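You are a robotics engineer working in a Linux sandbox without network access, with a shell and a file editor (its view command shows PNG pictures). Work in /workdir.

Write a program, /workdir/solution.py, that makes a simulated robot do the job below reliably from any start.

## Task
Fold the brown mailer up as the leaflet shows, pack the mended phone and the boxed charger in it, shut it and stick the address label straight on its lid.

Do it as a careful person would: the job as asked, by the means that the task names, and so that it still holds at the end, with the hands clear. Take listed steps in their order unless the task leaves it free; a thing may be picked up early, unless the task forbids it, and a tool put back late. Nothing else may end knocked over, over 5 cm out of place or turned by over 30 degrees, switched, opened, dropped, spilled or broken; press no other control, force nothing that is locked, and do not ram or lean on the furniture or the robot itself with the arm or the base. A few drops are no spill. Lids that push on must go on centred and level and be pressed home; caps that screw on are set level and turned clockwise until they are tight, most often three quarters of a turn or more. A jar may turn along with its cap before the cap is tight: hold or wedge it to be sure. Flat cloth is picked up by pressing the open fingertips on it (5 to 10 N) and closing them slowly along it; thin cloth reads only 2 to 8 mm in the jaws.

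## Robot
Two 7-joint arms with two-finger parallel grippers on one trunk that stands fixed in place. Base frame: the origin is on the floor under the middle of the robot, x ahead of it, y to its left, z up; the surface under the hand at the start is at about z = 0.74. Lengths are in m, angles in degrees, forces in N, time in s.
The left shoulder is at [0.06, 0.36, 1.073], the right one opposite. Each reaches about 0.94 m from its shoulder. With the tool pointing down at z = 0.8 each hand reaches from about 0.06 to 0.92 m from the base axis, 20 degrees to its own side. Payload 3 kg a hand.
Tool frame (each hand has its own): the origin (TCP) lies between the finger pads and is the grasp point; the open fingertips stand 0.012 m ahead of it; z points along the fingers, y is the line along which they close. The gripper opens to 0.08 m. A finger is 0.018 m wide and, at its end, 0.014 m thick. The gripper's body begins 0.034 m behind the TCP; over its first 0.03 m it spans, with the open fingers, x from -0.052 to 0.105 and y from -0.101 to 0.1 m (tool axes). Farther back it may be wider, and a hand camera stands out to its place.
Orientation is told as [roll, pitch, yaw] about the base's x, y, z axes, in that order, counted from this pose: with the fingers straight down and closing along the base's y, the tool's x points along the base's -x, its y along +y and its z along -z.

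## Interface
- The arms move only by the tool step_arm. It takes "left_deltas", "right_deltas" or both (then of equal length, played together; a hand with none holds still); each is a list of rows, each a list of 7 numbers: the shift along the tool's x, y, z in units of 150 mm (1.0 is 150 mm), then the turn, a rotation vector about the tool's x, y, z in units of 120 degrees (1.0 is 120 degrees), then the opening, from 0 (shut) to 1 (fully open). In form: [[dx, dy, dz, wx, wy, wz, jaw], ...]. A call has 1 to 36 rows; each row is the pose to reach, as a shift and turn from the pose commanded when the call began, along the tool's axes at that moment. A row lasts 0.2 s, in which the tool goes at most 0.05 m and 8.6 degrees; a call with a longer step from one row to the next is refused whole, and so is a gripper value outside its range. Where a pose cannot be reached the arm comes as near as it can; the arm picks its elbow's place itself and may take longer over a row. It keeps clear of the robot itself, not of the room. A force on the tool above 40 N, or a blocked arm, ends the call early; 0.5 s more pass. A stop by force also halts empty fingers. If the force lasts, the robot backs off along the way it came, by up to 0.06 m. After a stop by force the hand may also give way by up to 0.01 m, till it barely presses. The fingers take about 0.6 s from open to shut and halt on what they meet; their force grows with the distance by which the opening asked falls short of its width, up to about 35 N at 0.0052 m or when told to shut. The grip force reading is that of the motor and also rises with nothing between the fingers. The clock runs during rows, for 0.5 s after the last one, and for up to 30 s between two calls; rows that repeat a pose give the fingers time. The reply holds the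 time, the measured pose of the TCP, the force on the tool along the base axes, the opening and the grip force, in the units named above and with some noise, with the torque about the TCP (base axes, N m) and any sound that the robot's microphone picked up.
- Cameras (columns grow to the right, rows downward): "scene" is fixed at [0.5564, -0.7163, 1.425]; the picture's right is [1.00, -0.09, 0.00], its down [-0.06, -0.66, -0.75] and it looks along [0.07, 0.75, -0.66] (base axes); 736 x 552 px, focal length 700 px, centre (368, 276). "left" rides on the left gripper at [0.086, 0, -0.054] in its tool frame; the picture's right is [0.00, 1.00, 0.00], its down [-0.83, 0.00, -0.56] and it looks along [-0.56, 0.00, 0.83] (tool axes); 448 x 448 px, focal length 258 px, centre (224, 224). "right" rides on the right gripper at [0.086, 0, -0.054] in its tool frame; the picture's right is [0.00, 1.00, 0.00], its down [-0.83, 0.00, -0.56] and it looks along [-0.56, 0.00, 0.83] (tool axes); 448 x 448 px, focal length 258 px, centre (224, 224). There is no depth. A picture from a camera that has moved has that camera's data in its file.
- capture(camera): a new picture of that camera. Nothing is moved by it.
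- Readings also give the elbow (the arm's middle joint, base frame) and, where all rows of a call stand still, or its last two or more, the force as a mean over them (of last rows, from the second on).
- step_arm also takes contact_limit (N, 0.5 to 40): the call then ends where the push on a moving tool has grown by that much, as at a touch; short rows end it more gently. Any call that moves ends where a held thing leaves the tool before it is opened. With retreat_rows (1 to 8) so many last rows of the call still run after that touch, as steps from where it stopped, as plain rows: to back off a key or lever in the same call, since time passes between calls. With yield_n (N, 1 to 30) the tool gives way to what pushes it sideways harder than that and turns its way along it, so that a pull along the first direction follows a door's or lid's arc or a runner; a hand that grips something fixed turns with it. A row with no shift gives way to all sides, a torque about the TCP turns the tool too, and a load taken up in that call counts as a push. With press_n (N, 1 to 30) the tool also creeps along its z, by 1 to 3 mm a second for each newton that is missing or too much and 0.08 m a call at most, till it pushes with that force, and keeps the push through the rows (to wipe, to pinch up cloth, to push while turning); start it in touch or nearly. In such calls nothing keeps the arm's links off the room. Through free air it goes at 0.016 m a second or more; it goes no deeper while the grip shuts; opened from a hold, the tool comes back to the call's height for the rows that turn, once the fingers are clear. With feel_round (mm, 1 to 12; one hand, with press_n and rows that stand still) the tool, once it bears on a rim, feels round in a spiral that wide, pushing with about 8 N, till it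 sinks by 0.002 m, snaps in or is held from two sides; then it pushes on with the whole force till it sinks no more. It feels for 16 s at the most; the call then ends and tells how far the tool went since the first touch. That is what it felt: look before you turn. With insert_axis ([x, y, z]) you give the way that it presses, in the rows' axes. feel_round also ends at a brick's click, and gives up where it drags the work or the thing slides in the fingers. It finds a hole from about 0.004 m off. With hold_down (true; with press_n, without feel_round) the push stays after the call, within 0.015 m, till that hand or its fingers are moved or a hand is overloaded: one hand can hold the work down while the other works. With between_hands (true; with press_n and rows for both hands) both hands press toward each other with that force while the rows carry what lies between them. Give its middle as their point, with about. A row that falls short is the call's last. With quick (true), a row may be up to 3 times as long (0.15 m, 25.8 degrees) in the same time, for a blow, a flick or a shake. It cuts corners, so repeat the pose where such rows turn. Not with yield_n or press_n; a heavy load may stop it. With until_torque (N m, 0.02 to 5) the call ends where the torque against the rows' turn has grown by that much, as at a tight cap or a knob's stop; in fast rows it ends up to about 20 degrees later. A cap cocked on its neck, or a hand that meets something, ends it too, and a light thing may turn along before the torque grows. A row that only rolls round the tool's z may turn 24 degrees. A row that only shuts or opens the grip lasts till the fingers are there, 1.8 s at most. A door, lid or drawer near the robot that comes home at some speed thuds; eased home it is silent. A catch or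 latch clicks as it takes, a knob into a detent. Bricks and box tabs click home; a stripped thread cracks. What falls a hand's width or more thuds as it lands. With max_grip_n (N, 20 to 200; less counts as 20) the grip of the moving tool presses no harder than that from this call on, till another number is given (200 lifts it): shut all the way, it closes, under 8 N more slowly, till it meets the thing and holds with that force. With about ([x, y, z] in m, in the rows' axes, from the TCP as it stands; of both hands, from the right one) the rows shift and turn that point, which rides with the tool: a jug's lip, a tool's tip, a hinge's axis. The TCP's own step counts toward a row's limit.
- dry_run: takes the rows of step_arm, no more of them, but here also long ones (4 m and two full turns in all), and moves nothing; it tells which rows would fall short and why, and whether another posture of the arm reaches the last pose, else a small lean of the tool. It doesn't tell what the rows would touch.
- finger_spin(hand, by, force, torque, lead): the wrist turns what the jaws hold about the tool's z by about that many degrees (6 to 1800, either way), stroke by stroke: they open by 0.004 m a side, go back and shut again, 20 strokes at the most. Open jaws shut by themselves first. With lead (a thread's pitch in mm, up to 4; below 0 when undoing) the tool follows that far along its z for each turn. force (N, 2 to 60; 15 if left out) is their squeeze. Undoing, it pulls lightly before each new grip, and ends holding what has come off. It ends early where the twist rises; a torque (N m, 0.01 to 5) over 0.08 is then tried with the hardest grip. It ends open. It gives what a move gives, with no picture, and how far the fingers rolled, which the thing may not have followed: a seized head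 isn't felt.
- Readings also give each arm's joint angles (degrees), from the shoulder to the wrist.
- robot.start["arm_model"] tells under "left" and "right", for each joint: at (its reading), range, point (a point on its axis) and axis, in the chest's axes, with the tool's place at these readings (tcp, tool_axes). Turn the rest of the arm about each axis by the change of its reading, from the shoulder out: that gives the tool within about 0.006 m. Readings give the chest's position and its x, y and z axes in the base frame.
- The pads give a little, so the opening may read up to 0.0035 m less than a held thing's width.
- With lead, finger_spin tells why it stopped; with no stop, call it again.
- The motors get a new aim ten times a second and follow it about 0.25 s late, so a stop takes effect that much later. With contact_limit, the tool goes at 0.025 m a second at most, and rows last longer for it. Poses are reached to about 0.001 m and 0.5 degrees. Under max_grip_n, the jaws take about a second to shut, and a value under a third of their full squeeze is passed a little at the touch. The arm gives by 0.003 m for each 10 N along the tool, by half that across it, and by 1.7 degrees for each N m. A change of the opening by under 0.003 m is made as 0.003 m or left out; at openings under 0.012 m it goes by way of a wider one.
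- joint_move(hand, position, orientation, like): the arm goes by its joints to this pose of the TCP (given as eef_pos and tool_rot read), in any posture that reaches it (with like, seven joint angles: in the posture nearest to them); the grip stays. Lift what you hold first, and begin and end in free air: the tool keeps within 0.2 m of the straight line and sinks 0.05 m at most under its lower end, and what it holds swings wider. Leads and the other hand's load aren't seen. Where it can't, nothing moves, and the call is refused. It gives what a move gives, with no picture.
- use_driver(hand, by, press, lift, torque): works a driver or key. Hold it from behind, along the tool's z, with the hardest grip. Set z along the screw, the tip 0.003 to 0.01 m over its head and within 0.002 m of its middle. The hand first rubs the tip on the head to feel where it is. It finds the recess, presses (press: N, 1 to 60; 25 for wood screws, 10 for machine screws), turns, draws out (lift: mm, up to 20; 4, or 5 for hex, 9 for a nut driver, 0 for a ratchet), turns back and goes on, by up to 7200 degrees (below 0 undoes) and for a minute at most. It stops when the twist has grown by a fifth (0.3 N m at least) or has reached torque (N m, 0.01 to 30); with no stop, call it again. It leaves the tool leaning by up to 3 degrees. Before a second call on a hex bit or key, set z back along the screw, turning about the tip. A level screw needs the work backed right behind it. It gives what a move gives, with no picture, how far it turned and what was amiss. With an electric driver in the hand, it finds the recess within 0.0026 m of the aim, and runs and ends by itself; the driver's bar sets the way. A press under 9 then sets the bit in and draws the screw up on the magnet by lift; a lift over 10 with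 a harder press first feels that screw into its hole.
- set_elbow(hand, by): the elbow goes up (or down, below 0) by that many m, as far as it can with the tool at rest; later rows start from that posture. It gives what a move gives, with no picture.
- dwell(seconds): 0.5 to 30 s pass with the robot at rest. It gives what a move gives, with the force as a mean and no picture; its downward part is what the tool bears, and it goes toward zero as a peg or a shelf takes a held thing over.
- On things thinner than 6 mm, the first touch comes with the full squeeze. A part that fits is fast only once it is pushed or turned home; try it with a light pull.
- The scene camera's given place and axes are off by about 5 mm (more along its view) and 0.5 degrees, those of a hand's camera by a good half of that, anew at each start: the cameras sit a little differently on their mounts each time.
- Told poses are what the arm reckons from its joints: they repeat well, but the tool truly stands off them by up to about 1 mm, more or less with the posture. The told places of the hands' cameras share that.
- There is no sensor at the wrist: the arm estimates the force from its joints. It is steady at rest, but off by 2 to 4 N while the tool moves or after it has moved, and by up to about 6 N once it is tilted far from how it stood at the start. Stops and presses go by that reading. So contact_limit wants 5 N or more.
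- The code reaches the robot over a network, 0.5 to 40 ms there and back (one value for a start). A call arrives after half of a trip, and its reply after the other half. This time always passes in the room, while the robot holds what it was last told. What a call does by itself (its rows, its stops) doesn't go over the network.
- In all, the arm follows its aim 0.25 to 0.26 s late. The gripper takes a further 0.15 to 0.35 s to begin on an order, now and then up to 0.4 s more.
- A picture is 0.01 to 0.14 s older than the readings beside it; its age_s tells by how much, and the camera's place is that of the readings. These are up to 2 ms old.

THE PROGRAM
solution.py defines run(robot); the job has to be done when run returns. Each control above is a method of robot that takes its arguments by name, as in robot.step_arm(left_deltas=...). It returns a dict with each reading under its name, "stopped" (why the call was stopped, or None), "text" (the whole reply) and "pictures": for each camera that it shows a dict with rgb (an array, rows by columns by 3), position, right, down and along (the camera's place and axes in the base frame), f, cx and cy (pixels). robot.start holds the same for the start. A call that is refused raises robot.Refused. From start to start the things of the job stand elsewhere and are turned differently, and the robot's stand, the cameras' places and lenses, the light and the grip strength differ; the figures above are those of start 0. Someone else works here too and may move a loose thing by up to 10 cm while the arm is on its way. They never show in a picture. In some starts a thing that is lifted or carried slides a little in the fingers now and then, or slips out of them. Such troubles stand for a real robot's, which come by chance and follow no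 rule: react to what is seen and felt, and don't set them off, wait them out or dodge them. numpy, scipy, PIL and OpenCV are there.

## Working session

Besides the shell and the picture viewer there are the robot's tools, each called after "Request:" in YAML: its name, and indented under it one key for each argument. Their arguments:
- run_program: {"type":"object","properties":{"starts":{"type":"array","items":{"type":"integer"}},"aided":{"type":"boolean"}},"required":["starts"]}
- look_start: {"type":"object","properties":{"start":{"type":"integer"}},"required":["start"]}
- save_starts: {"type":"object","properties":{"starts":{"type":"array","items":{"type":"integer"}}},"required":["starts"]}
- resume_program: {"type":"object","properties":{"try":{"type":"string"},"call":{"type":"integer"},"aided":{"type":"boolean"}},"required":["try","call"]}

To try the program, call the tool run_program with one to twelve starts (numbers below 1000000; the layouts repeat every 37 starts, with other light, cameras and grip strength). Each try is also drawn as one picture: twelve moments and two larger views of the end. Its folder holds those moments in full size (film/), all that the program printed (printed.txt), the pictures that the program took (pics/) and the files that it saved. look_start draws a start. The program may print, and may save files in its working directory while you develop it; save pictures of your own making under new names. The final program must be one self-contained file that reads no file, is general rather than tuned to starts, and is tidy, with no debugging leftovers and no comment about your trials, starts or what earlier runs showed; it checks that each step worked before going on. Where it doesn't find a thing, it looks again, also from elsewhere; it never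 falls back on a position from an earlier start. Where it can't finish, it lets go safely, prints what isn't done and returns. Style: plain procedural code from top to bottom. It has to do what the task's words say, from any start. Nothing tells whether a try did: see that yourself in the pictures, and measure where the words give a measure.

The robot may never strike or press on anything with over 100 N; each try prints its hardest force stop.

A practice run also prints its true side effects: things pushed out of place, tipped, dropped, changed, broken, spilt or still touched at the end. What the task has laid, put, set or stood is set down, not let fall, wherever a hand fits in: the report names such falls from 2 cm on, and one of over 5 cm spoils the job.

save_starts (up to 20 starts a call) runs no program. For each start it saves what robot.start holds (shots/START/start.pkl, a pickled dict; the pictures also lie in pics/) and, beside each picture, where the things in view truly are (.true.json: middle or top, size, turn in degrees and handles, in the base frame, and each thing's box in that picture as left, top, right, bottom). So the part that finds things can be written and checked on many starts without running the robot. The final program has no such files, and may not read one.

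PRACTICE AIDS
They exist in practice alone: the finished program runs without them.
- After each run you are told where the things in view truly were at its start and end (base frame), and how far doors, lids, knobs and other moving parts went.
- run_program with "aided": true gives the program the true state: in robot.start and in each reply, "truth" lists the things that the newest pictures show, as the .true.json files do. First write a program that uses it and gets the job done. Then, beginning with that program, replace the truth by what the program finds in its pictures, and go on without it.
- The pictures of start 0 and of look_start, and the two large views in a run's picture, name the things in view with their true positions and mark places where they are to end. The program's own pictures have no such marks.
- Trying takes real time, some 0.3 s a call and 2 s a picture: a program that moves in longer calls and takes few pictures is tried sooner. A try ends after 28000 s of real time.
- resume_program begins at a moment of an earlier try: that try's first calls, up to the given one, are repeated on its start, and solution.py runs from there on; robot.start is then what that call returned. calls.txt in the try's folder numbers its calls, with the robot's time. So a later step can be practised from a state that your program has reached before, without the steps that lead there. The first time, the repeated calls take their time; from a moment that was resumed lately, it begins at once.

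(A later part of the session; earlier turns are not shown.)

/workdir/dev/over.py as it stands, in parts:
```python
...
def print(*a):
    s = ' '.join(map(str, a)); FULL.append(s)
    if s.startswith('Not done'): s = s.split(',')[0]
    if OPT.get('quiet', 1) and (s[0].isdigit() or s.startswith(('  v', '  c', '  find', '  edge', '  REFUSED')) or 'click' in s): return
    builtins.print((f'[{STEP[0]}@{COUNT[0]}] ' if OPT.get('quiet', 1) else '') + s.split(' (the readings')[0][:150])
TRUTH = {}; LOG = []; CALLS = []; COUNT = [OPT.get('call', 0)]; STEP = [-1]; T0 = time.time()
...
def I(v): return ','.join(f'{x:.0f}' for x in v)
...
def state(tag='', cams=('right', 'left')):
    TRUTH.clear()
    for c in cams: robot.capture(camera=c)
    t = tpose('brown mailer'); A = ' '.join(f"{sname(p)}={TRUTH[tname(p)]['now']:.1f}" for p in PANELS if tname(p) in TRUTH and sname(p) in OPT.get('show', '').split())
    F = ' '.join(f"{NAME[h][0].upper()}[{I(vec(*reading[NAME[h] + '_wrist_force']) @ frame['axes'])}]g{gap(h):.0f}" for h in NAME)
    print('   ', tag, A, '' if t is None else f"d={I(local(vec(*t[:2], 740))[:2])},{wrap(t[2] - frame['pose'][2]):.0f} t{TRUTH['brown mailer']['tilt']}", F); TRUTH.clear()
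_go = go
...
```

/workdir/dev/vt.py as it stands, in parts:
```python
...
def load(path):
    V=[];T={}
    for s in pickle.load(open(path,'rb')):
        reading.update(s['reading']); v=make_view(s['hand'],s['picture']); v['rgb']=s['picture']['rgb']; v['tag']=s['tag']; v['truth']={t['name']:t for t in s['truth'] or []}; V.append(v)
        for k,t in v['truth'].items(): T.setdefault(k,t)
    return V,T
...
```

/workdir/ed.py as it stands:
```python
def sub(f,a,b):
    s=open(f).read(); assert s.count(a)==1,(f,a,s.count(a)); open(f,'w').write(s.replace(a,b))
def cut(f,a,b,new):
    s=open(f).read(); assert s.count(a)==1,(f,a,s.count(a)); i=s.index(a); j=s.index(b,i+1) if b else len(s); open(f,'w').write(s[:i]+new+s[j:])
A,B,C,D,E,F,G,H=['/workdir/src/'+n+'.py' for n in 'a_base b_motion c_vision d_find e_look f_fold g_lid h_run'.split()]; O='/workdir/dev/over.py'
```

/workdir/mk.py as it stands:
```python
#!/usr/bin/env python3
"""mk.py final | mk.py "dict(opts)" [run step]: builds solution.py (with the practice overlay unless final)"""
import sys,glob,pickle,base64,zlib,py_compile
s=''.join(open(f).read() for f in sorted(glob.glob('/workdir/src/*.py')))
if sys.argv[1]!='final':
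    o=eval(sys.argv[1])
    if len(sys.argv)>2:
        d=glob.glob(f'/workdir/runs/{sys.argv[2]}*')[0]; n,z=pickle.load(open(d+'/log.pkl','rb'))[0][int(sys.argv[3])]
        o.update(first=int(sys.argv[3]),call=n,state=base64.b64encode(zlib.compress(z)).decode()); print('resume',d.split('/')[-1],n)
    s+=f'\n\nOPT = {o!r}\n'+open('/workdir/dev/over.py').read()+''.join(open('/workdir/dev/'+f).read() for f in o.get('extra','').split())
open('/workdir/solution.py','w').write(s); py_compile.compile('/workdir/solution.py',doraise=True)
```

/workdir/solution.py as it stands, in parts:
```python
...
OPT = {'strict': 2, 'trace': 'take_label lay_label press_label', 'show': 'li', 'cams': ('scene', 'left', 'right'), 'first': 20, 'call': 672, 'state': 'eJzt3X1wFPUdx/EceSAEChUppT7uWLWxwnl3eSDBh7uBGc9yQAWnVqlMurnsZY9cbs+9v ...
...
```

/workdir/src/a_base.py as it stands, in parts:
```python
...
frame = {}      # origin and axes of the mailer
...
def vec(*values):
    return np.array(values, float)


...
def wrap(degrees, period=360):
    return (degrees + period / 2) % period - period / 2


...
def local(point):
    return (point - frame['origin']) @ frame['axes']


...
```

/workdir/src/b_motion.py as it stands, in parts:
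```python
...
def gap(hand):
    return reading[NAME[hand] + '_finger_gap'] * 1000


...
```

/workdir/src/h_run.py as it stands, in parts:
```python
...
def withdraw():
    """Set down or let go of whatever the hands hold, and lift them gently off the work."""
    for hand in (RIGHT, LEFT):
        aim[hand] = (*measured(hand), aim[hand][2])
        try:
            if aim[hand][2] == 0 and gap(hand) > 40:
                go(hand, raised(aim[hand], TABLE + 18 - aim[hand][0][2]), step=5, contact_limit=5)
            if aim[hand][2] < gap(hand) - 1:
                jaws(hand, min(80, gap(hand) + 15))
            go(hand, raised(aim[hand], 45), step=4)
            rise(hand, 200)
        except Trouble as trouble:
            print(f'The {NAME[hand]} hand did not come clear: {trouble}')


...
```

View /workdir/runs/064_start28/film.png

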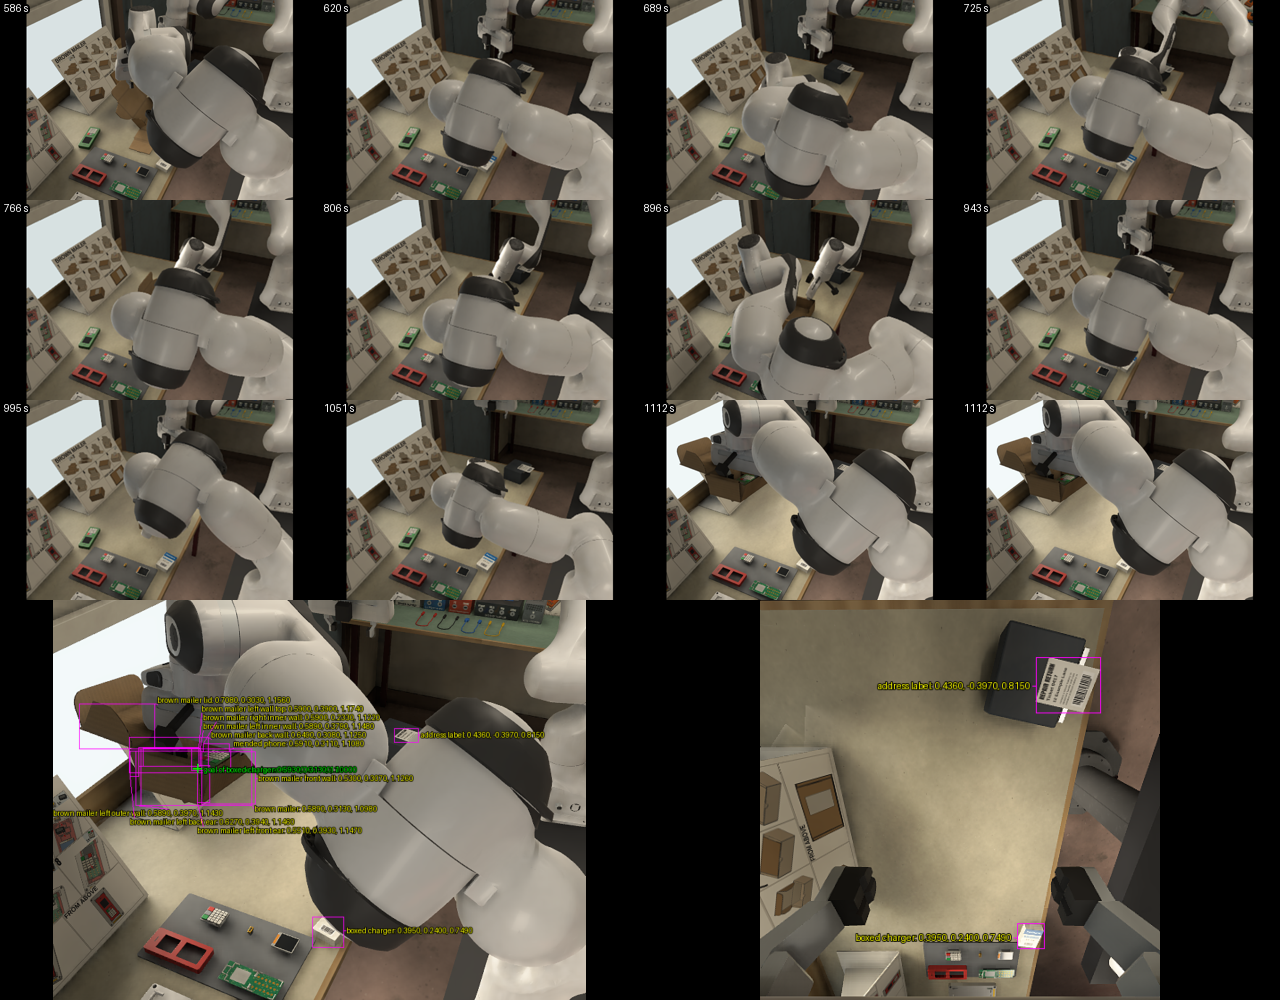

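```bash
cd /workdir; cat runs/064_start28/full.txt; echo; cat lg.py; ./lg.py 064 28 672 703 l
```

```text
20@672 pack the phone
  find ph 0.45 ERR[ 0.1 -2.5  0.7]
  c ERR[-0.4  1.4 -0.5] lwto=80(90) liwa=100(90)
Could not pack the phone: the hand met nothing
  v ERR[  12.6 -138.6  -29.1] LOST tilt3 fwa=81(89) bwa=81(89) li=-77(-59) lwto=72(90) liwa=107(90) riwa=106(90)
  v ERR[ -50.4 -299.6    2.9] LOST tilt10 fwa=74(89) bwa=73(89) li=-67(-59) lwto=49(90) liwa=106(90) riwa=104(90)
Could not pack the phone: the mailer is not seen
   T bwa=73 fwa=73 liwa=106 riwa=104 lowa=89 lbea=89 lfea=89 lwto=49 rbea=89 rfea=89 li=-67
Not done: pack the phone, stand the lid up, shut the lid, stick the label on, press the label down
real 676 s
#!/usr/bin/env python3
"""lg.py run start from to : calls in the mailer's frame"""
import sys,glob,pickle,numpy as np
d=glob.glob(f'/workdir/runs/{sys.argv[1]}_start{sys.argv[2]}')[0]
S,L,C=pickle.load(open(d+'/log.pkl','rb'))
a,b=int(sys.argv[3]),int(sys.argv[4]); hands=sys.argv[5] if len(sys.argv)>5 else 'lr'
fr=[l['frame'] for l in L if l['n']<=a+12 and l['frame'] is not None][-1]
c,s=np.cos(np.radians(fr[2])),np.sin(np.radians(fr[2])); A=np.array([[c,-s,0],[s,c,0],[0,0,1]]); O=np.array([fr[0],fr[1],740])
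I=lambda v:','.join(f'{x:.0f}' for x in v)
print('frame',fr.round(1))
for n,k,r in C:
    if a<=n<=b: print(n,k[:5],f"{r['clock']:.0f}",*[f"{h[0]}[{I((np.array(r[h+'_eef_pos'])*1000-O)@A)}] F[{I(np.array(r[h+'_wrist_force'])@A)}] g{r[h+'_finger_gap']*1000:.0f}" for h in('left','right') if h[0] in hands],(r['stopped'] or '')[:30])
frame [538.7  12.5 273.3]
673 joint 1065 l[-142,-4,291] F[2,-1,-1] g80 
674 joint 1067 l[-223,222,200] F[1,-2,-2] g80 
675 step_ 1070 l[-224,222,90] F[1,-1,0] g80 
677 step_ 1071 l[-223,225,43] F[2,-1,-0] g64 
678 step_ 1073 l[-223,225,21] F[2,-1,1] g64 
679 step_ 1075 l[-223,225,21] F[2,-1,1] g50 
680 step_ 1076 l[-223,225,51] F[2,-1,-5] g50 
681 step_ 1079 l[-217,-45,51] F[2,-1,-2] g50 
683 step_ 1082 l[-2,-0,95] F[2,-3,-1] g50 
684 step_ 1085 l[-2,-1,57] F[1,-2,-0] g50 
685 step_ 1090 l[-2,0,35] F[0,-1,0] g50 
686 step_ 1093 l[-2,0,35] F[0,-1,1] g50 
687 step_ 1094 l[-2,0,27] F[3,1,0] g50 stopped in row 4 (left hand): 
688 step_ 1096 l[-2,0,27] F[2,-2,-0] g61 
689 step_ 1098 l[-2,-1,70] F[0,-1,-3] g61 
690 step_ 1100 l[-2,-0,198] F[2,-1,-4] g61 
691 step_ 1101 l[-2,0,240] F[3,-1,-2] g61 
692 joint 1104 l[-142,-4,292] F[3,0,-4] g61 
693 step_ 1105 l[-142,-5,292] F[2,-1,-4] g65 
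694 joint 1107 l[-142,-5,292] F[3,-2,-4] g66 
697 joint 1110 l[-142,-5,292] F[2,-1,-2] g77 
698 joint 1111 l[-293,68,382] F[3,-1,-3] g77 
```

```bash
cd /workdir; wc -l runs/063_start28/calls.txt runs/064_start28/calls.txt; head -3 runs/063_start28/calls.txt; sed -n '645,690p' runs/064_start28/calls.txt | cut -c1-150; cat runs/063_start28/full.txt | sed -n '/^19@/,$p'; grep -n "resum\|repeat" runs/064_start28/*.txt | head
```

```text
  772 runs/063_start28/calls.txt
  703 runs/064_start28/calls.txt
 1475 total
1 3.5 s joint_move
2 7.2 s joint_move
3 7.2 s capture
645 1020.9 s step_arm
646 1023.5 s joint_move
647 1023.5 s capture
648 1023.5 s capture
649 1025.8 s joint_move
650 1027.5 s joint_move
651 1029.6 s step_arm
652 1029.6 s capture
653 1031.4 s step_arm
654 1033.1 s step_arm
655 1035.1 s step_arm
656 1036.3 s step_arm
657 1040.5 s step_arm
658 1040.5 s capture
659 1043.7 s step_arm
660 1047.2 s step_arm
661 1050.9 s step_arm
662 1052.4 s step_arm
663 1054.4 s step_arm
664 1055.7 s step_arm
665 1056.5 s joint_move
666 1057.6 s step_arm
667 1057.6 s capture
668 1059.0 s step_arm
669 1061.3 s joint_move
670 1063.2 s joint_move
671 1063.2 s capture
672 1063.2 s capture
673 1065.2 s joint_move
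674 1067.4 s joint_move
675 1069.5 s step_arm
676 1069.5 s capture
677 1071.3 s step_arm
678 1073.0 s step_arm
679 1074.8 s step_arm
680 1075.9 s step_arm
681 1079.0 s step_arm
682 1079.1 s capture
683 1082.4 s step_arm
684 1085.0 s step_arm
685 1089.9 s step_arm
686 1092.8 s step_arm
687 1094.2 s step_arm
688 1095.5 s step_arm
689 1098.4 s step_arm
690 1099.9 s step_arm
19@648 pack the charger
  find ch 0.65 
  c ERR[-0.1  1.6 -0.6] lwto=80(90) liwa=99(90)
  find ch 0.81 ERR[ 4.  -0.5 -0.7]
  v lwto=80(90) liwa=99(90)
20@672 pack the phone
  find ph 0.45 ERR[-0.1 -2.5  0.7]
  c ERR[ 0.3  1.4 -0.7] lwto=80(90) liwa=99(90)
Could not pack the phone: the phone does not go into the box
  v lfea=89 lwto=80(90) liwa=99(90) lwi=92
  find ph 0.43 
  c ERR[-0.6  2.3 -2.2] lwto=80(90) liwa=99(90)
  find ph 0.49 
  v lwto=79(90) liwa=100(90) lwi=97
21@720 stand the lid up
  c ERR[ 0.6  1.4 -0.3] lbea=90 lwto=82(90) liwa=98(90)
  v li=-0 tu=66
22@740 shut the lid
  c ERR[ 0.3  1.6 -0.8]
  v ERR[-1.6  0.6  0.9] li=90 tu=90
23@759 stick the label on
  find la 0.98 
  REFUSED joint_move right it found no way there; nothing moved
  REFUSED joint_move right it found no way there; nothing moved
  REFUSED joint_move right it found no way there; nothing moved
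  @772 right hand out of reach, approached as far as the arm can: row 3 (row 3: joint 5 at its end (1 is at the shoulder); short by 0.013 m and 0.0 degrees)
Could not stick the label on: a pose is out of reach
   T li=90 rwto=86 rwi=96 tu=90 fwa=89 riwa=94 rowa=90 bwa=91 lwto=84 lwi=97 lowa=90
Not done: stick the label on, press the label down
real 845 s
```

```bash
cd /workdir; python3 - <<'E'
import pickle
S,L,C=pickle.load(open('runs/063_start28/log.pkl','rb'))
for l in L:
    if 640<l['n']<670:
        for t in l['truth'] or []:
            if 'charger' in t['name']: print(l['n'],t['centre'],t['yaw'])
for n,k,r in C:
    if 648<n<668: print(n,k,r['clock'],r['left_eef_pos'],r['left_finger_gap'])
E
diff <(sed -n '340,672p' runs/063_start28/calls.txt) <(sed -n '340,672p' runs/064_start28/calls.txt) | head -20; ls runs/064_start28 runs/064_start28/film
```

```text
647 [0.397, 0.24, 0.749] 170.0
648 [0.397, 0.24, 0.749] 170.0
652 [0.397, 0.24, 0.749] 170.0
658 [0.518, 0.226, 0.78] -87.0
667 [0.538, 0.014, 0.752] -87.0
649 joint_move 1025.8 [0.5263, 0.1552, 1.0315] 0.0799
650 joint_move 1027.5 [0.3953, 0.2402, 0.9403] 0.0799
651 step_arm 1029.6 [0.3953, 0.2395, 0.8338] 0.0799
653 step_arm 1031.4 [0.3961, 0.2388, 0.785] 0.067
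654 step_arm 1033.1 [0.396, 0.2387, 0.7637] 0.067
655 step_arm 1035.1 [0.396, 0.2389, 0.7635] 0.0512
656 step_arm 1036.1 [0.3963, 0.2389, 0.7934] 0.0512
657 step_arm 1040.2 [0.5191, 0.2267, 0.7934] 0.0512
659 step_arm 1043.4 [0.5397, 0.0134, 0.8377] 0.0512
660 step_arm 1046.9 [0.5396, 0.0135, 0.7806] 0.0512
661 step_arm 1050.8 [0.5396, 0.0138, 0.7677] 0.0512
662 step_arm 1051.9 [0.5395, 0.0138, 0.768] 0.0663
663 step_arm 1053.8 [0.5394, 0.0145, 0.8677] 0.0663
664 step_arm 1055.2 [0.5394, 0.0151, 0.9401] 0.0663
665 joint_move 1055.9 [0.5386, 0.0141, 0.942] 0.0663
666 step_arm 1057.1 [0.5385, 0.0138, 0.9421] 0.0799
317,333c317,333
< 656 1036.1 s step_arm
< 657 1040.2 s step_arm
< 658 1040.2 s capture
< 659 1043.4 s step_arm
< 660 1046.9 s step_arm
< 661 1050.8 s step_arm
< 662 1051.9 s step_arm
< 663 1053.8 s step_arm
< 664 1055.2 s step_arm
< 665 1055.9 s joint_move
< 666 1057.1 s step_arm
< 667 1057.1 s capture
< 668 1058.3 s step_arm
< 669 1060.6 s joint_move
< 670 1062.5 s joint_move
< 671 1062.5 s capture
< 672 1062.5 s capture
---
> 656 1036.3 s step_arm
runs/064_start28:
calls.txt
film
film.png
full.txt
log.pkl
pics
printed.txt
solution.py

runs/064_start28/film:
00_586s.png
01_620s.png
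02_689s.png
03_725s.png
04_766s.png
05_806s.png
06_896s.png
07_943s.png
08_995s.png
09_1051s.png
10_1112s.png
11_1112s.png
```

```bash
cd /workdir; python3 - <<'E'
from ed import *
sub(H,"min(80, gap(hand) + 15))","min(80, gap(hand) + (7 if gap(hand) > 40 else 15)))")
E
./mk.py "dict(strict=4,trace='take_label lay_label press_label',show='li',cams=('left','right'))"; python3 - <<'E'
s=open('/workdir/dev/over.py').read()
s=s.replace("""    print('   ', tag, A,""","""    if 'address label' in TRUTH and STEP[0] > 22: L = TRUTH['address label']; A += f" lab[{I(local(vec(*L['centre']) * 1000))}]{wrap(L['yaw'] - frame['pose'][2]):.0f}/{L['tilt']:.0f}"
    print('  v' if OPT.get('hush') else '   ', tag, A,""")
open('/workdir/dev/over.py','w').write(s)
E
./mk.py "dict(strict=4,trace='take_label lay_label press_label',hush=1,show='li',cams=('left','right'))"
```

```text
(no output)
```

Request:
run_program:
  starts: [19,28,11,6,22,33]
  aided: true

```text
start 19: the program ran to its end; ended at 1089 s after 619 calls; force stops 0; side effects: none; picture: runs/065_start19/film.png
truly, at the start (base frame, m): brown mailer middle [0.419, -0.113, 0.741], turned -98.0 degrees; mended phone middle [0.437, 0.142, 0.748], turned -76.0 degrees; brown mailer inside top [0.423, -0.114, 0.743], turned -98.0 degrees; boxed charger middle [0.646, 0.107, 0.749], turned 30.0 degrees; address label middle [0.384, -0.476, 0.815], turned -97.0 degrees; brown mailer right inner wall middle [0.394, -0.296, 0.741], turned to -0.0 degrees (shut 90.0, open 0.0); label feeder middle [0.429, -0.482, 0.777], turned -97.0 degrees; brown mailer right wall top middle [0.398, -0.264, 0.741], turned to -0.0 degrees (shut 90.0, open 0.0); brown mailer right back ear middle [0.482, -0.233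, 0.741], turned to 0.0 degrees (shut 90.0, open 0.0); brown mailer right outer wall middle [0.402, -0.232, 0.741], turned to -0.0 degrees (shut 90.0, open 0.0); brown mailer right lid wing middle [0.563, -0.235, 0.741], turned to 0.0 degrees (shut 90.0, open 0.0); brown mailer right front ear middle [0.325, -0.212, 0.741], turned to -0.0 degrees (shut 90.0, open 0.0); brown mailer back wall middle [0.499, -0.124, 0.741], turned to -0.0 degrees (shut 90.0, open 0.0); brown mailer lid middle [0.577, -0.135, 0.741], turned to -0.0 degrees (shut 90.0, open 0.0); brown mailer left inner wall middle [0.443, 0.069, 0.741], turned to 0.0 degrees (shut 90.0, open 0.0); brown mailer left back ear middle [0.512, -0.015, 0.741], turned to 0.0 degrees (shut 90.0, open 0.0)
truly, at the end (base frame, m): address label middle [0.384, -0.476, 0.815], turned -97.0 degrees; label feeder middle [0.429, -0.482, 0.777], turned -97.0 degrees; brown mailer left wall top middle [0.487, -0.019, 0.8], turned to 83.9 degrees (shut 90.0, open 0.0); brown mailer left lid wing middle [0.49, -0.03, 0.778], turned to 96.7 degrees (shut 90.0, open 0.0); brown mailer left outer wall middle [0.487, -0.016, 0.771], turned to 89.5 degrees (shut 90.0, open 0.0); brown mailer left inner wall middle [0.488, -0.023, 0.772], turned to 95.4 degrees (shut 90.0, open 0.0); brown mailer lid middle [0.5, -0.106, 0.799], turned to 89.8 degrees (shut 90.0, open 0.0); brown mailer tuck flap middle [0.451, -0.113, 0.774], turned to 89.8 degrees (shut 90.0, open 0.0); brown mailer back wall middle [0.55, -0.099, 0.771], turned to 90.4 degrees (shut 90.0, open 0.0); brown mailer front wall middle [0.448, -0.113, 0.77], turned to 89.9 degrees (shut 90.0, open 0.0); brown mailer right wall top middle [0.511, -0.193, 0.8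], turned to 85.6 degrees (shut 90.0, open 0.0); brown mailer right outer wall middle [0.511, -0.196, 0.771], turned to 89.5 degrees (shut 90.0, open 0.0); brown mailer right inner wall middle [0.51, -0.189, 0.772], turned to 93.7 degrees (shut 90.0, open 0.0); brown mailer right lid wing middle [0.51, -0.182, 0.778], turned to 96.7 degrees (shut 90.0, open 0.0); keypad middle [0.565, 0.27, 0.756], turned -90.0 degrees; display module middle [0.41, 0.27, 0.754], turned 90.0 degrees
truly, parts that move: brown mailer right inner wall turns from 90 (shut) to 0 (open) degrees: -0 at the start, -0 to 154.6 on the way, 93.7 at the end; brown mailer right wall top turns from 90 (shut) to 0 (open) degrees: -0 at the start, -0 to 90.3 on the way, 85.6 at the end; brown mailer right back ear turns from 90 (shut) to 0 (open) degrees: 0 at the start, 0 to 172 on the way, 89.4 at the end; brown mailer right outer wall turns from 90 (shut) to 0 (open) degrees: -0 at the start, -0.3 to 91 on the way, 89.5 at the end; brown mailer right lid wing turns from 90 (shut) to 0 (open) degrees: 0 at the start, -3.1 to 172 on the way, 96.7 at the end; brown mailer right front ear turns from 90 (shut) to 0 (open) degrees: -0 at the start, -78.8 to 172 on the way, 89.5 at the end; brown mailer back wall turns from 90 (shut) to 0 (open) degrees: -0 at the start, -0.2 to 92.8 on the way, 90.4 at the end; brown mailer lid turns from 90 (shut) to 0 (open) degrees: -0 at the start, -103.8 to 89.8 on the way, 89.8 at the end
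[12@296]   STOP@296 l tcp[-133,12,60] F[2,-2,5] q[-27,57,67,131,-108,62,118]
[12@296]   STOP@296 r tcp[81,-11,50] F[-1,0,1] q[-60,64,68,136,-79,48,57]
[12@306]   STOP@306 l tcp[-132,16,59] F[1,-3,7] q[-27,57,67,131,-108,61,118]
[12@306]   STOP@306 r tcp[89,-10,29] F[-1,2,0] q[-52,59,65,134,-82,52,64]
[22@563] Could not shut the lid: lid rests at 47 degrees
[23@592]   @592 right hand out of reach, approached as far as the arm can: row 4 (row 4: the arm would meet the robot's body; short by 0.015 m and 6.0 degrees)
[23@592] Could not stick the label on: a pose is out of reach
[23@604]   @604 right hand out of reach, approached as far as the arm can: row 4 (row 4: the arm would meet the robot's body; short by 0.008 m and 3.0 degrees)
[23@604] Could not stick the label on: a pose is out of reach
[23@616]   @616 right hand out of reach, approached as far as the arm can: row 4 (row 4: the arm would meet the robot's body; short by 0.008 m and 3.0 degrees)
[23@616] Could not stick the label on: a pose is out of reach
[23@617]    T lwto=84 lwi=97 lowa=90 liwa=95 li=90 tu=90 bwa=90 fwa=90 rwto=86 rowa=90 riwa=94 rwi=97
[23@619] Not done: stick the label on
[23@619] real 1168 s

start 28: the program ran to its end; ended at 1262 s after 759 calls; force stops 0; side effects: none; picture: runs/065_start28/film.png
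truly, at the start (base frame, m): brown mailer middle [0.487, -0.043, 0.741], turned 145.0 degrees; mended phone middle [0.451, 0.185, 0.748], turned 45.0 degrees; brown mailer inside top [0.484, -0.046, 0.743], turned 145.0 degrees; boxed charger middle [0.723, 0.081, 0.749], turned -137.0 degrees; address label middle [0.436, -0.397, 0.815], turned -102.0 degrees; label feeder middle [0.48, -0.406, 0.777], turned -102.0 degrees; brown mailer left lid wing middle [0.476, -0.231, 0.741], turned to 0.0 degrees (shut 90.0, open 0.0); brown mailer right front ear middle [0.443, 0.085, 0.741], turned to -0.0 degrees (shut 90.0, open 0.0); brown mailer front wall middle [0.533, 0.023, 0.741], turned to 0.0 degrees (shut 90.0, open 0.0); earpiece middle [0.535, 0.32, 0.754], turned -90.0 degrees; brown mailer left back ear middle [0.531, -0.171, 0.741], turned to 0.0 degrees (shut 90.0, open 0.0); display module middle [0.46, 0.32, 0.754], turned 90.0 degrees; brown mailer right outer wall middle [0.389, 0.027, 0.741], turned to -0.0 degrees (shut 90.0, open 0.0); keypad middle [0.615, 0.32, 0.756], turned -90.0 degrees; brown mailer tuck flap middle [0.351, -0.234, 0.741], turned to -0.0 degrees (shut 90.0, open 0.0); brown mailer right wall top middle [0.362, 0.045, 0.741], turned to -0.0 degrees (shut 90.0, open 0.0)
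truly, at the end (base frame, m): address label middle [0.567, -0.036, 0.799], turned -89.0 degrees; brown mailer left wall top middle [0.558, 0.077, 0.8], turned to 86.2 degrees (shut 90.0, open 0.0); brown mailer right wall top middle [0.575, -0.097, 0.8], turned to 84.7 degrees (shut 90.0, open 0.0); brown mailer left lid wing middle [0.56, 0.067, 0.776], turned to 96.6 degrees (shut 90.0, open 0.0); brown mailer right lid wing middle [0.575, -0.087, 0.776], turned to 95.9 degrees (shut 90.0, open 0.0); brown mailer left outer wall middle [0.557, 0.081, 0.771], turned to 89.5 degrees (shut 90.0, open 0.0); brown mailer left inner wall middle [0.558, 0.073, 0.772], turned to 93.1 degrees (shut 90.0, open 0.0); brown mailer right outer wall middle [0.576, -0.101, 0.771], turned to 89.5 degrees (shut 90.0, open 0.0); brown mailer right inner wall middle [0.575, -0.094, 0.772], turned to 94.6 degrees (shut 90.0, open 0.0); brown mailer lid middle [0.567, -0.01, 0.797], turned to 91.5 degrees (shut 90.0, open 0.0); brown mailer front wall middle [0.515, -0.015, 0.77], turned to 89.3 degrees (shut 90.0, open 0.0); brown mailer tuck flap middle [0.518, -0.015, 0.769], turned to 88.1 degrees (shut 90.0, open 0.0); brown mailer back wall middle [0.617, -0.005, 0.771], turned to 91.2 degrees (shut 90.0, open 0.0); earpiece middle [0.535, 0.32, 0.754], turned -90.0 degrees; keypad middle [0.615, 0.32, 0.756], turned -90.0 degrees; display module middle [0.46, 0.32, 0.754], turned 90.0 degrees
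truly, parts that move: brown mailer left lid wing turns from 90 (shut) to 0 (open) degrees: 0 at the start, 0 to 172 on the way, 96.6 at the end; brown mailer right front ear turns from 90 (shut) to 0 (open) degrees: -0 at the start, -78.8 to 172 on the way, 89.4 at the end; brown mailer front wall turns from 90 (shut) to 0 (open) degrees: 0 at the start, 0 to 163.6 on the way, 89.3 at the end; brown mailer left back ear turns from 90 (shut) to 0 (open) degrees: 0 at the start, 0 to 172 on the way, 89.9 at the end; brown mailer right outer wall turns from 90 (shut) to 0 (open) degrees: -0 at the start, -0.3 to 90.6 on the way, 89.5 at the end; brown mailer tuck flap turns from 90 (shut) to 0 (open) degrees: -0 at the start, -4.6 to 125.7 on the way, 88.1 at the end; brown mailer right wall top turns from 90 (shut) to 0 (open) degrees: -0 at the start, -0 to 89.4 on the way, 84.7 at the end; brown mailer lid turns from 90 (shut) to 0 (open) degrees: -0 at the start, -104.5 to 91.5 on the way, 91.5 at the end
[1@29]   STOP@29 l tcp[-30,-397,50] F[1,4,0] q[-40,74,65,89,-72,66,-49]
[1@29]   STOP@29 r tcp[-240,157,382] F[-1,0,0] q[-78,38,103,112,-45,86,-53]
[1@32] Could not make room: stopped in row 23 (left hand): the held thing left the tool; the commanded pose is now the measured one
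[1@45]   NOT FOUND phone [733. 264.   4.] 0.0
[12@360]   STOP@360 l tcp[-132,15,60] F[2,-4,8] q[-44,54,62,131,-113,46,100]
[12@360]   STOP@360 r tcp[87,-11,34] F[-4,3,-1] q[-29,60,60,117,-72,52,73]
[13@392] Could not fold the left inner wall: the hand met nothing
[13@415] Could not fold the left inner wall: the hand met nothing
[15@484]   STOP@484 l tcp[-90,-11,30] F[2,-1,-0] q[-30,61,60,117,-73,53,80]
[15@484]   STOP@484 r tcp[132,-25,73] F[1,2,21] q[-48,56,66,131,-101,44,83]
[24@759] The mailer is folded, packed, shut and labelled.
[24@759] real 1281 s

start 11: the program ran to its end; ended at 1259 s after 744 calls; force stops 0; side effects: parcel label is still touched; picture: runs/065_start11/film.png
truly, at the start (base frame, m): brown mailer middle [0.641, -0.198, 0.741], turned -113.0 degrees; mended phone middle [0.615, 0.157, 0.748], turned 120.0 degrees; brown mailer inside top [0.644, -0.199, 0.743], turned -113.0 degrees; boxed charger middle [0.805, 0.063, 0.749], turned -88.0 degrees; address label middle [0.761, -0.457, 0.815], turned -76.0 degrees; brown mailer right inner wall middle [0.568, -0.367, 0.741], turned to -0.0 degrees (shut 90.0, open 0.0); brown mailer right wall top middle [0.581, -0.338, 0.741], turned to -0.0 degrees (shut 90.0, open 0.0); brown mailer right outer wall middle [0.593, -0.308, 0.741], turned to -0.0 degrees (shut 90.0, open 0.0); brown mailer right front ear middle [0.525, -0.268, 0.741], turned to -0.0 degrees (shut 90.0, open 0.0); brown mailer right back ear middle [0.67, -0.33, 0.741], turned to 0.0 degrees (shut 90.0, open 0.0); brown mailer front wall middle [0.567, -0.166, 0.741], turned to 0.0 degrees (shut 90.0, open 0.0); brown mailer right lid wing middle [0.748, -0.353, 0.741], turned to 0.0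 degrees (shut 90.0, open 0.0); brown mailer left front ear middle [0.611, -0.065, 0.741], turned to -0.0 degrees (shut 90.0, open 0.0); brown mailer back wall middle [0.715, -0.229, 0.741], turned to -0.0 degrees (shut 90.0, open 0.0); label feeder middle [0.804, -0.446, 0.777], turned -76.0 degrees; display module middle [0.61, 0.27, 0.754], turned 90.0 degrees
truly, at the end (base frame, m): address label middle [0.637, -0.053, 0.799], turned -97.0 degrees; brown mailer lid middle [0.635, -0.028, 0.797], turned to 91.5 degrees (shut 90.0, open 0.0); brown mailer tuck flap middle [0.586, -0.026, 0.769], turned to 88.0 degrees (shut 90.0, open 0.0); brown mailer front wall middle [0.583, -0.026, 0.77], turned to 89.3 degrees (shut 90.0, open 0.0); brown mailer right lid wing middle [0.634, -0.105, 0.776], turned to 96.2 degrees (shut 90.0, open 0.0); brown mailer right wall top middle [0.632, -0.115, 0.8], turned to 83.5 degrees (shut 90.0, open 0.0); brown mailer right front ear middle [0.603, -0.114, 0.769], turned to 89.4 degrees (shut 90.0, open 0.0); brown mailer right inner wall middle [0.632, -0.111, 0.772], turned to 95.7 degrees (shut 90.0, open 0.0); brown mailer right outer wall middle [0.632, -0.118, 0.771], turned to 89.6 degrees (shut 90.0, open 0.0); brown mailer back wall middle [0.686, -0.029, 0.771], turned to 91.2 degrees (shut 90.0, open 0.0); brown mailer left lid wing middle [0.639, 0.05, 0.776], turned to 96.0 degrees (shut 90.0, open 0.0); brown mailer left wall top middle [0.638, 0.06, 0.8], turned to 85.5 degrees (shut 90.0, open 0.0); brown mailer left inner wall middle [0.638, 0.056, 0.772], turned to 93.8 degrees (shut 90.0, open 0.0); brown mailer left outer wall middle [0.638, 0.063, 0.771], turned to 89.5 degrees (shut 90.0, open 0.0);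 display module middle [0.61, 0.27, 0.754], turned 90.0 degrees; earpiece middle [0.685, 0.27, 0.754], turned -90.0 degrees
truly, parts that move: brown mailer right inner wall turns from 90 (shut) to 0 (open) degrees: -0 at the start, -0 to 154.7 on the way, 95.7 at the end; brown mailer right wall top turns from 90 (shut) to 0 (open) degrees: -0 at the start, -0 to 86.6 on the way, 83.5 at the end; brown mailer right outer wall turns from 90 (shut) to 0 (open) degrees: -0 at the start, -0.3 to 90.6 on the way, 89.6 at the end; brown mailer right front ear turns from 90 (shut) to 0 (open) degrees: -0 at the start, -78.8 to 172 on the way, 89.4 at the end; brown mailer right back ear turns from 90 (shut) to 0 (open) degrees: 0 at the start, 0 to 172 on the way, 89.4 at the end; brown mailer front wall turns from 90 (shut) to 0 (open) degrees: 0 at the start, 0 to 163.6 on the way, 89.3 at the end; brown mailer right lid wing turns from 90 (shut) to 0 (open) degrees: 0 at the start, -3.1 to 172 on the way, 96.2 at the end; brown mailer left front ear turns from 90 (shut) to 0 (open) degrees: -0 at the start, -78.8 to 172 on the way, 89.6 at the end
[0@20]   NOT FOUND charger [805.  63. -88.] 0.39
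[12@320]   STOP@320 l tcp[-132,16,62] F[-0,-1,8] q[-29,60,56,108,-103,43,86]
[12@320]   STOP@320 r tcp[88,-11,30] F[0,-2,3] q[-27,65,57,101,-68,56,60]
[23@604]   @604 left hand out of reach, approached as far as the arm can: row 13 (row 13: the arm is stretched; short by 0.012 m and 6.0 degrees)
[23@604] Could not stick the label on: a pose is out of reach
[23@607]   @607 left hand out of reach, approached as far as the arm can: row 11 (row 11: the arm is stretched; short by 0.005 m and 0.0 degrees)
[23@607] The left hand did not come clear: a pose is out of reach
[23@618]   NOT FOUND label [ 655. -166. -122.] 0.18
[23@620]   NOT FOUND label [ 771. -414.  -90.] 0.5
[23@631]   @631 left hand out of reach, approached as far as the arm can: row 13 (row 13: the arm is stretched; short by 0.012 m and 6.0 degrees)
[23@631] Could not stick the label on: a pose is out of reach
[23@634]   @634 left hand out of reach, approached as far as the arm can: row 10 (row 10: the arm is stretched; short by 0.004 m and 0.0 degrees)
[23@634] The left hand did not come clear: a pose is out of reach
[23@645]   NOT FOUND label [ 642. -167. -122.] 0.22
[23@647]   NOT FOUND label [ 771. -415.  -90.] 0.5
[23@658]   @658 left hand out of reach, approached as far as the arm can: row 13 (row 13: the arm is stretched; short by 0.004 m and 2.0 degrees)
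[23@658] Could not stick the label on: a pose is out of reach
[23@661]   @661 left hand out of reach, approached as far as the arm can: row 10 (row 10: the arm is stretched; short by 0.004 m and 0.0 degrees)
[23@661] The left hand did not come clear: a pose is out of reach
[23@672]   NOT FOUND label [ 624. -165. -122.] 0.26
[23@674]   NOT FOUND label [ 771. -416.  -90.] 0.5
[24@741] Could not press the label down: the hand met nothing
[24@742]    T li=92 tu=88 fwa=89 rwi=96 rwto=84 rfea=89 riwa=96 rowa=90 bwa=91 lwi=96 lwto=86 liwa=94 lowa=90
[24@744] Not done: press the label down
[24@744] real 1421 s

start 6: the program ran to its end; ended at 1252 s after 744 calls; force stops 1, the hardest at 40 N; side effects: parcel label is still touched; picture: runs/065_start6/film.png
truly, at the start (base frame, m): brown mailer middle [0.663, -0.154, 0.741], turned -21.0 degrees; mended phone middle [0.591, 0.156, 0.748], turned -174.0 degrees; brown mailer inside top [0.664, -0.151, 0.743], turned -21.0 degrees; boxed charger middle [0.694, 0.2, 0.749], turned 155.0 degrees; address label middle [0.57, -0.37, 0.815], turned -98.0 degrees; label feeder middle [0.615, -0.376, 0.777], turned -98.0 degrees; brown mailer front wall middle [0.634, -0.229, 0.741], turned to 0.0 degrees (shut 90.0, open 0.0); brown mailer right front ear middle [0.736, -0.268, 0.741], turned to -0.0 degrees (shut 90.0, open 0.0); display module middle [0.56, 0.32, 0.754], turned 90.0 degrees; brown mailer left front ear middle [0.532, -0.188, 0.741], turned to -0.0 degrees (shut 90.0, open 0.0); earpiece middle [0.635, 0.32, 0.754], turned -90.0 degrees; brown mailer left lid wing middle [0.627, 0.031, 0.741], turned to 0.0 degrees (shut 90.0, open 0.0); keypad middle [0.715, 0.32, 0.756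], turned -90.0 degrees; brown mailer right outer wall middle [0.775, -0.198, 0.741], turned to -0.0 degrees (shut 90.0, open 0.0); brown mailer left outer wall middle [0.551, -0.111, 0.741], turned to -0.0 degrees (shut 90.0, open 0.0); parts rest middle [0.66, 0.365, 0.746], turned -90.0 degrees
truly, at the end (base frame, m): address label middle [0.612, -0.032, 0.799], turned -114.0 degrees; brown mailer lid middle [0.624, -0.006, 0.797], turned to 91.5 degrees (shut 90.0, open 0.0); brown mailer tuck flap middle [0.577, 0.008, 0.769], turned to 88.0 degrees (shut 90.0, open 0.0); brown mailer front wall middle [0.574, 0.009, 0.77], turned to 89.3 degrees (shut 90.0, open 0.0); brown mailer right lid wing middle [0.603, -0.081, 0.776], turned to 95.6 degrees (shut 90.0, open 0.0); brown mailer right wall top middle [0.599, -0.09, 0.8], turned to 85.7 degrees (shut 90.0, open 0.0); brown mailer right front ear middle [0.571, -0.082, 0.769], turned to 89.4 degrees (shut 90.0, open 0.0); brown mailer right inner wall middle [0.6, -0.086, 0.772], turned to 93.5 degrees (shut 90.0, open 0.0); brown mailer right outer wall middle [0.598, -0.093, 0.771], turned to 89.5 degrees (shut 90.0, open 0.0); brown mailer back wall middle [0.673, -0.02, 0.771], turned to 91.2 degrees (shut 90.0, open 0.0); brown mailer left lid wing middle [0.646, 0.068, 0.776], turned to 96.7 degrees (shut 90.0, open 0.0); brown mailer left wall top middle [0.648, 0.078, 0.8], turned to 85.5 degrees (shut 90.0, open 0.0); brown mailer left inner wall middle [0.647, 0.075, 0.772], turned to 93.7 degrees (shut 90.0, open 0.0); brown mailer left outer wall middle [0.649, 0.082, 0.771], turned to 89.5 degrees (shut 90.0, open 0.0); display module middle [0.56, 0.32, 0.754], turned 90.0 degrees; earpiece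 middle [0.635, 0.32, 0.754], turned -90.0 degrees
truly, parts that move: brown mailer front wall turns from 90 (shut) to 0 (open) degrees: 0 at the start, 0 to 163.5 on the way, 89.3 at the end; brown mailer right front ear turns from 90 (shut) to 0 (open) degrees: -0 at the start, -78.8 to 172 on the way, 89.4 at the end; brown mailer left front ear turns from 90 (shut) to 0 (open) degrees: -0 at the start, -78.8 to 172 on the way, 89.6 at the end; brown mailer left lid wing turns from 90 (shut) to 0 (open) degrees: 0 at the start, 0 to 172 on the way, 96.7 at the end; brown mailer right outer wall turns from 90 (shut) to 0 (open) degrees: -0 at the start, -0.3 to 90.7 on the way, 89.5 at the end; brown mailer left outer wall turns from 90 (shut) to 0 (open) degrees: -0 at the start, -0.1 to 90.6 on the way, 89.5 at the end; brown mailer right wall top turns from 90 (shut) to 0 (open) degrees: -0 at the start, -0 to 89.5 on the way, 85.7 at the end; brown mailer left wall top turns from 90 (shut) to 0 (open) degrees: -0 at the start, -0 to 89.4 on the way, 85.5 at the end
[5@135]   STOP@135 l tcp[-35,57,18] F[-2,-1,3] q[-17,71,53,91,-43,42,-62]
[5@135]   STOP@135 r tcp[29,-120,12] F[0,1,1] q[-21,63,60,119,-77,52,12]
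[5@138] Could not lift the front wall: stopped in row 4 (left hand): the force on the tool passed its limit at 40 N
[5@170] Could not lift the front wall: front wall rests at 0 degrees
[5@197] Could not lift the front wall: front wall rests at 5 degrees
[12@392]   STOP@392 l tcp[-133,16,60] F[-1,-0,9] q[-35,63,58,110,-105,37,71]
[12@392]   STOP@392 r tcp[88,-12,35] F[-3,1,-1] q[-31,65,62,110,-72,57,83]
[15@479]   STOP@479 l tcp[-90,-11,30] F[-1,2,2] q[-23,64,55,100,-66,54,46]
[15@479]   STOP@479 r tcp[132,-26,72] F[-0,3,22] q[-37,49,61,127,-94,46,105]
[24@741] Could not press the label down: the hand met nothing
[24@742]    T li=92 tu=88 fwa=89 rwi=96 rwto=86 rfea=89 riwa=94 rowa=90 bwa=91 lwi=97 lwto=86 liwa=94 lowa=90
[24@744] Not done: press the label down
[24@744] real 1360 s

start 22: the program ran to its end; ended at 1111 s after 667 calls; force stops 0; side effects: none; picture: runs/065_start22/film.png
truly, at the start (base frame, m): brown mailer middle [0.613, -0.18, 0.741], turned -72.0 degrees; mended phone middle [0.529, 0.141, 0.748], turned -110.0 degrees; brown mailer inside top [0.617, -0.179, 0.743], turned -72.0 degrees; boxed charger middle [0.673, 0.165, 0.749], turned 78.0 degrees; address label middle [0.497, -0.459, 0.815], turned -59.0 degrees; label feeder middle [0.535, -0.436, 0.777], turned -59.0 degrees; brown mailer right front ear middle [0.573, -0.309, 0.741], turned to -0.0 degrees (shut 90.0, open 0.0); display module middle [0.51, 0.27, 0.754], turned 90.0 degrees; brown mailer left inner wall middle [0.555, -0.005, 0.741], turned to -0.0 degrees (shut 90.0, open 0.0); earpiece middle [0.585, 0.27, 0.754], turned -90.0 degrees; brown mailer left wall top middle [0.565, -0.035, 0.741], turned to -0.0 degrees (shut 90.0, open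 0.0); brown mailer right wall top middle [0.661, -0.324, 0.741], turned to -0.0 degrees (shut 90.0, open 0.0); brown mailer right inner wall middle [0.671, -0.354, 0.741], turned to -0.0 degrees (shut 90.0, open 0.0); brown mailer right outer wall middle [0.651, -0.294, 0.741], turned to -0.0 degrees (shut 90.0, open 0.0); brown mailer front wall middle [0.537, -0.205, 0.741], turned to 0.0 degrees (shut 90.0, open 0.0); keypad middle [0.665, 0.27, 0.756], turned -90.0 degrees
truly, at the end (base frame, m): address label middle [0.612, -0.055, 0.799], turned -95.0 degrees; brown mailer left wall top middle [0.612, 0.058, 0.8], turned to 86.1 degrees (shut 90.0, open 0.0); brown mailer right wall top middle [0.613, -0.117, 0.8], turned to 85.5 degrees (shut 90.0, open 0.0); brown mailer left lid wing middle [0.613, 0.048, 0.776], turned to 94.8 degrees (shut 90.0, open 0.0); brown mailer right lid wing middle [0.614, -0.106, 0.776], turned to 96.7 degrees (shut 90.0, open 0.0); brown mailer left outer wall middle [0.612, 0.062, 0.771], turned to 89.5 degrees (shut 90.0, open 0.0); brown mailer right outer wall middle [0.613, -0.12, 0.771], turned to 89.5 degrees (shut 90.0, open 0.0); brown mailer left inner wall middle [0.612, 0.055, 0.772], turned to 93.1 degrees (shut 90.0, open 0.0); brown mailer right inner wall middle [0.613, -0.113, 0.772], turned to 93.8 degrees (shut 90.0, open 0.0); brown mailer lid middle [0.613, -0.029, 0.797], turned to 91.5 degrees (shut 90.0, open 0.0); brown mailer front wall middle [0.56, -0.03, 0.77], turned to 89.3 degrees (shut 90.0, open 0.0); brown mailer tuck flap middle [0.563, -0.03, 0.769], turned to 88.1 degrees (shut 90.0, open 0.0); brown mailer back wall middle [0.663, -0.029, 0.771], turned to 91.2 degrees (shut 90.0, open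 0.0); earpiece middle [0.585, 0.27, 0.754], turned -90.0 degrees; keypad middle [0.665, 0.27, 0.756], turned -90.0 degrees; display module middle [0.51, 0.27, 0.754], turned 90.0 degrees
truly, parts that move: brown mailer right front ear turns from 90 (shut) to 0 (open) degrees: -0 at the start, -78.8 to 172 on the way, 89.4 at the end; brown mailer left inner wall turns from 90 (shut) to 0 (open) degrees: -0 at the start, -0 to 154.8 on the way, 93.1 at the end; brown mailer left wall top turns from 90 (shut) to 0 (open) degrees: -0 at the start, -0 to 89.3 on the way, 86.1 at the end; brown mailer right wall top turns from 90 (shut) to 0 (open) degrees: -0 at the start, -0 to 89.5 on the way, 85.5 at the end; brown mailer right inner wall turns from 90 (shut) to 0 (open) degrees: -0 at the start, -0 to 154.6 on the way, 93.8 at the end; brown mailer right outer wall turns from 90 (shut) to 0 (open) degrees: -0 at the start, -0.3 to 90.6 on the way, 89.5 at the end; brown mailer front wall turns from 90 (shut) to 0 (open) degrees: 0 at the start, 0 to 163.4 on the way, 89.3 at the end; brown mailer left back ear turns from 90 (shut) to 0 (open) degrees: 0 at the start, 0 to 172 on the way, 90 at the end
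[15@390]   STOP@390 l tcp[-87,-12,30] F[-0,-5,1] q[-24,64,59,106,-70,56,69]
[15@390]   STOP@390 r tcp[134,-26,72] F[4,3,21] q[-47,57,65,127,-99,45,82]
[15@398]   STOP@398 l tcp[-89,-12,29] F[-1,-2,-0] q[-24,64,58,106,-70,54,69]
[15@398]   STOP@398 r tcp[134,-26,72] F[2,2,21] q[-47,57,65,126,-99,45,82]
[24@667] The mailer is folded, packed, shut and labelled.
[24@667] real 1159 s

start 33: the program ran to its end; ended at 113 s after 66 calls; force stops 0; side effects: none; picture: runs/065_start33/film.png
truly, at the start (base frame, m): brown mailer middle [0.603, -0.095, 0.741], turned -103.0 degrees; mended phone middle [0.65, 0.181, 0.748], turned 98.0 degrees; brown mailer inside top [0.607, -0.096, 0.743], turned -103.0 degrees; boxed charger middle [0.818, 0.073, 0.749], turned 9.0 degrees; address label middle [0.786, -0.457, 0.815], turned -53.0 degrees; brown mailer left inner wall middle [0.644, 0.084, 0.741], turned to 0.0 degrees (shut 90.0, open 0.0); brown mailer left wall top middle [0.637, 0.054, 0.741], turned to -0.0 degrees (shut 90.0, open 0.0); brown mailer left front ear middle [0.551, 0.03, 0.741], turned to -0.0 degrees (shut 90.0, open 0.0); brown mailer left outer wall middle [0.63, 0.022, 0.741], turned to -0.0 degrees (shut 90.0, open 0.0); display module middle [0.56, 0.27, 0.754], turned 90.0 degrees; earpiece middle [0.635, 0.27, 0.754], turned -90.0 degrees; keypad middle [0.715, 0.27, 0.756], turned -90.0 degrees; brown mailer left back ear middle [0.705, -0.006, 0.741], turned to 0.0 degrees (shut 90.0, open 0.0); parts rest middle [0.66, 0.315, 0.746], turned -90.0 degrees; brown mailer front wall middle [0.525, -0.077, 0.741], turned to 0.0 degrees (shut 90.0, open 0.0); main board middle [0.58, 0.365, 0.754], turned -90.0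 degrees
truly, at the end (base frame, m): brown mailer middle [0.603, -0.095, 0.741], turned -103.0 degrees; mended phone middle [0.78, 0.173, 0.748], turned 100.0 degrees; brown mailer inside top [0.607, -0.096, 0.743], turned -103.0 degrees; boxed charger middle [0.818, 0.073, 0.749], turned 9.0 degrees; address label middle [0.786, -0.457, 0.815], turned -53.0 degrees; brown mailer left lid wing middle [0.781, -0.033, 0.741], turned to 0.0 degrees (shut 90.0, open 0.0); brown mailer left back ear middle [0.705, -0.006, 0.741], turned to 0.0 degrees (shut 90.0, open 0.0); brown mailer left inner wall middle [0.644, 0.084, 0.741], turned to 0.0 degrees (shut 90.0, open 0.0); brown mailer left wall top middle [0.637, 0.054, 0.741], turned to -0.0 degrees (shut 90.0, open 0.0); brown mailer left outer wall middle [0.63, 0.022, 0.741], turned to -0.0 degrees (shut 90.0, open 0.0); keypad middle [0.715, 0.27, 0.756], turned -90.0 degrees; leaflet middle [1.012, -0.104, 0.873], turned -86.0 degrees; brown mailer lid middle [0.758, -0.131, 0.741], turned to -0.0 degrees (shut 90.0, open 0.0); brown mailer tuck flap middle [0.831, -0.148, 0.741], turned to -0.0 degrees (shut 90.0, open 0.0); brown mailer back wall middle [0.681, -0.113, 0.741], turned to -0.0 degrees (shut 90.0, open 0.0); brown mailer left front ear middle [0.551, 0.03, 0.741], turned to -0.0 degrees (shut 90.0, open 0.0)
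truly, parts that move: brown mailer left inner wall turns from 90 (shut) to 0 (open) degrees: 0 at the start, 0 to 0 on the way, 0 at the end; brown mailer left wall top turns from 90 (shut) to 0 (open) degrees: -0 at the start, -0 to -0 on the way, -0 at the end; brown mailer left front ear turns from 90 (shut) to 0 (open) degrees: -0 at the start, -0 to -0 on the way, -0 at the end; brown mailer left outer wall turns from 90 (shut) to 0 (open) degrees: -0 at the start, -0 to -0 on the way, -0 at the end; brown mailer left back ear turns from 90 (shut) to 0 (open) degrees: 0 at the start, 0 to 0 on the way, 0 at the end; brown mailer front wall turns from 90 (shut) to 0 (open) degrees: 0 at the start, 0 to 0 on the way, 0 at the end; brown mailer right inner wall turns from 90 (shut) to 0 (open) degrees: -0 at the start, -0 to -0 on the way, -0 at the end; brown mailer right wall top turns from 90 (shut) to 0 (open) degrees: -0 at the start, -0 to -0 on the way, -0 at the end
[1@36]   @36 left hand out of reach, approached as far as the arm can: row 12 (row 12: the arm is stretched; short by 0.009 m and 8.0 degrees)
[1@36] Could not make room: a pose is out of reach
[1@38]   @38 left hand out of reach, approached as far as the arm can: row 9 (row 9: the arm is stretched; short by 0.004 m and 0.0 degrees)
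[1@38] The left hand did not come clear: a pose is out of reach
[1@45]   @45 left hand out of reach, approached as far as the arm can: row 7 (row 7: the arm is stretched; short by 0.009 m and 1.0 degrees)
[1@45] Could not make room: a pose is out of reach
[1@47]   @47 left hand out of reach, approached as far as the arm can: row 8 (row 8: the arm is stretched; short by 0.005 m and 0.0 degrees)
[1@47] The left hand did not come clear: a pose is out of reach
[1@54]   @54 left hand out of reach, approached as far as the arm can: row 7 (row 7: the arm is stretched; short by 0.008 m and 1.0 degrees)
[1@54] Could not make room: a pose is out of reach
[1@56]   @56 left hand out of reach, approached as far as the arm can: row 9 (row 9: the arm is stretched; short by 0.004 m and 0.0 degrees)
[1@56] The left hand did not come clear: a pose is out of reach
[1@63]   @63 left hand out of reach, approached as far as the arm can: row 7 (row 7: the arm is stretched; short by 0.008 m and 1.0 degrees)
[1@63] Could not make room: a pose is out of reach
[1@64]    T 
[1@66] Not done: make room
[1@66] real 132 s
```

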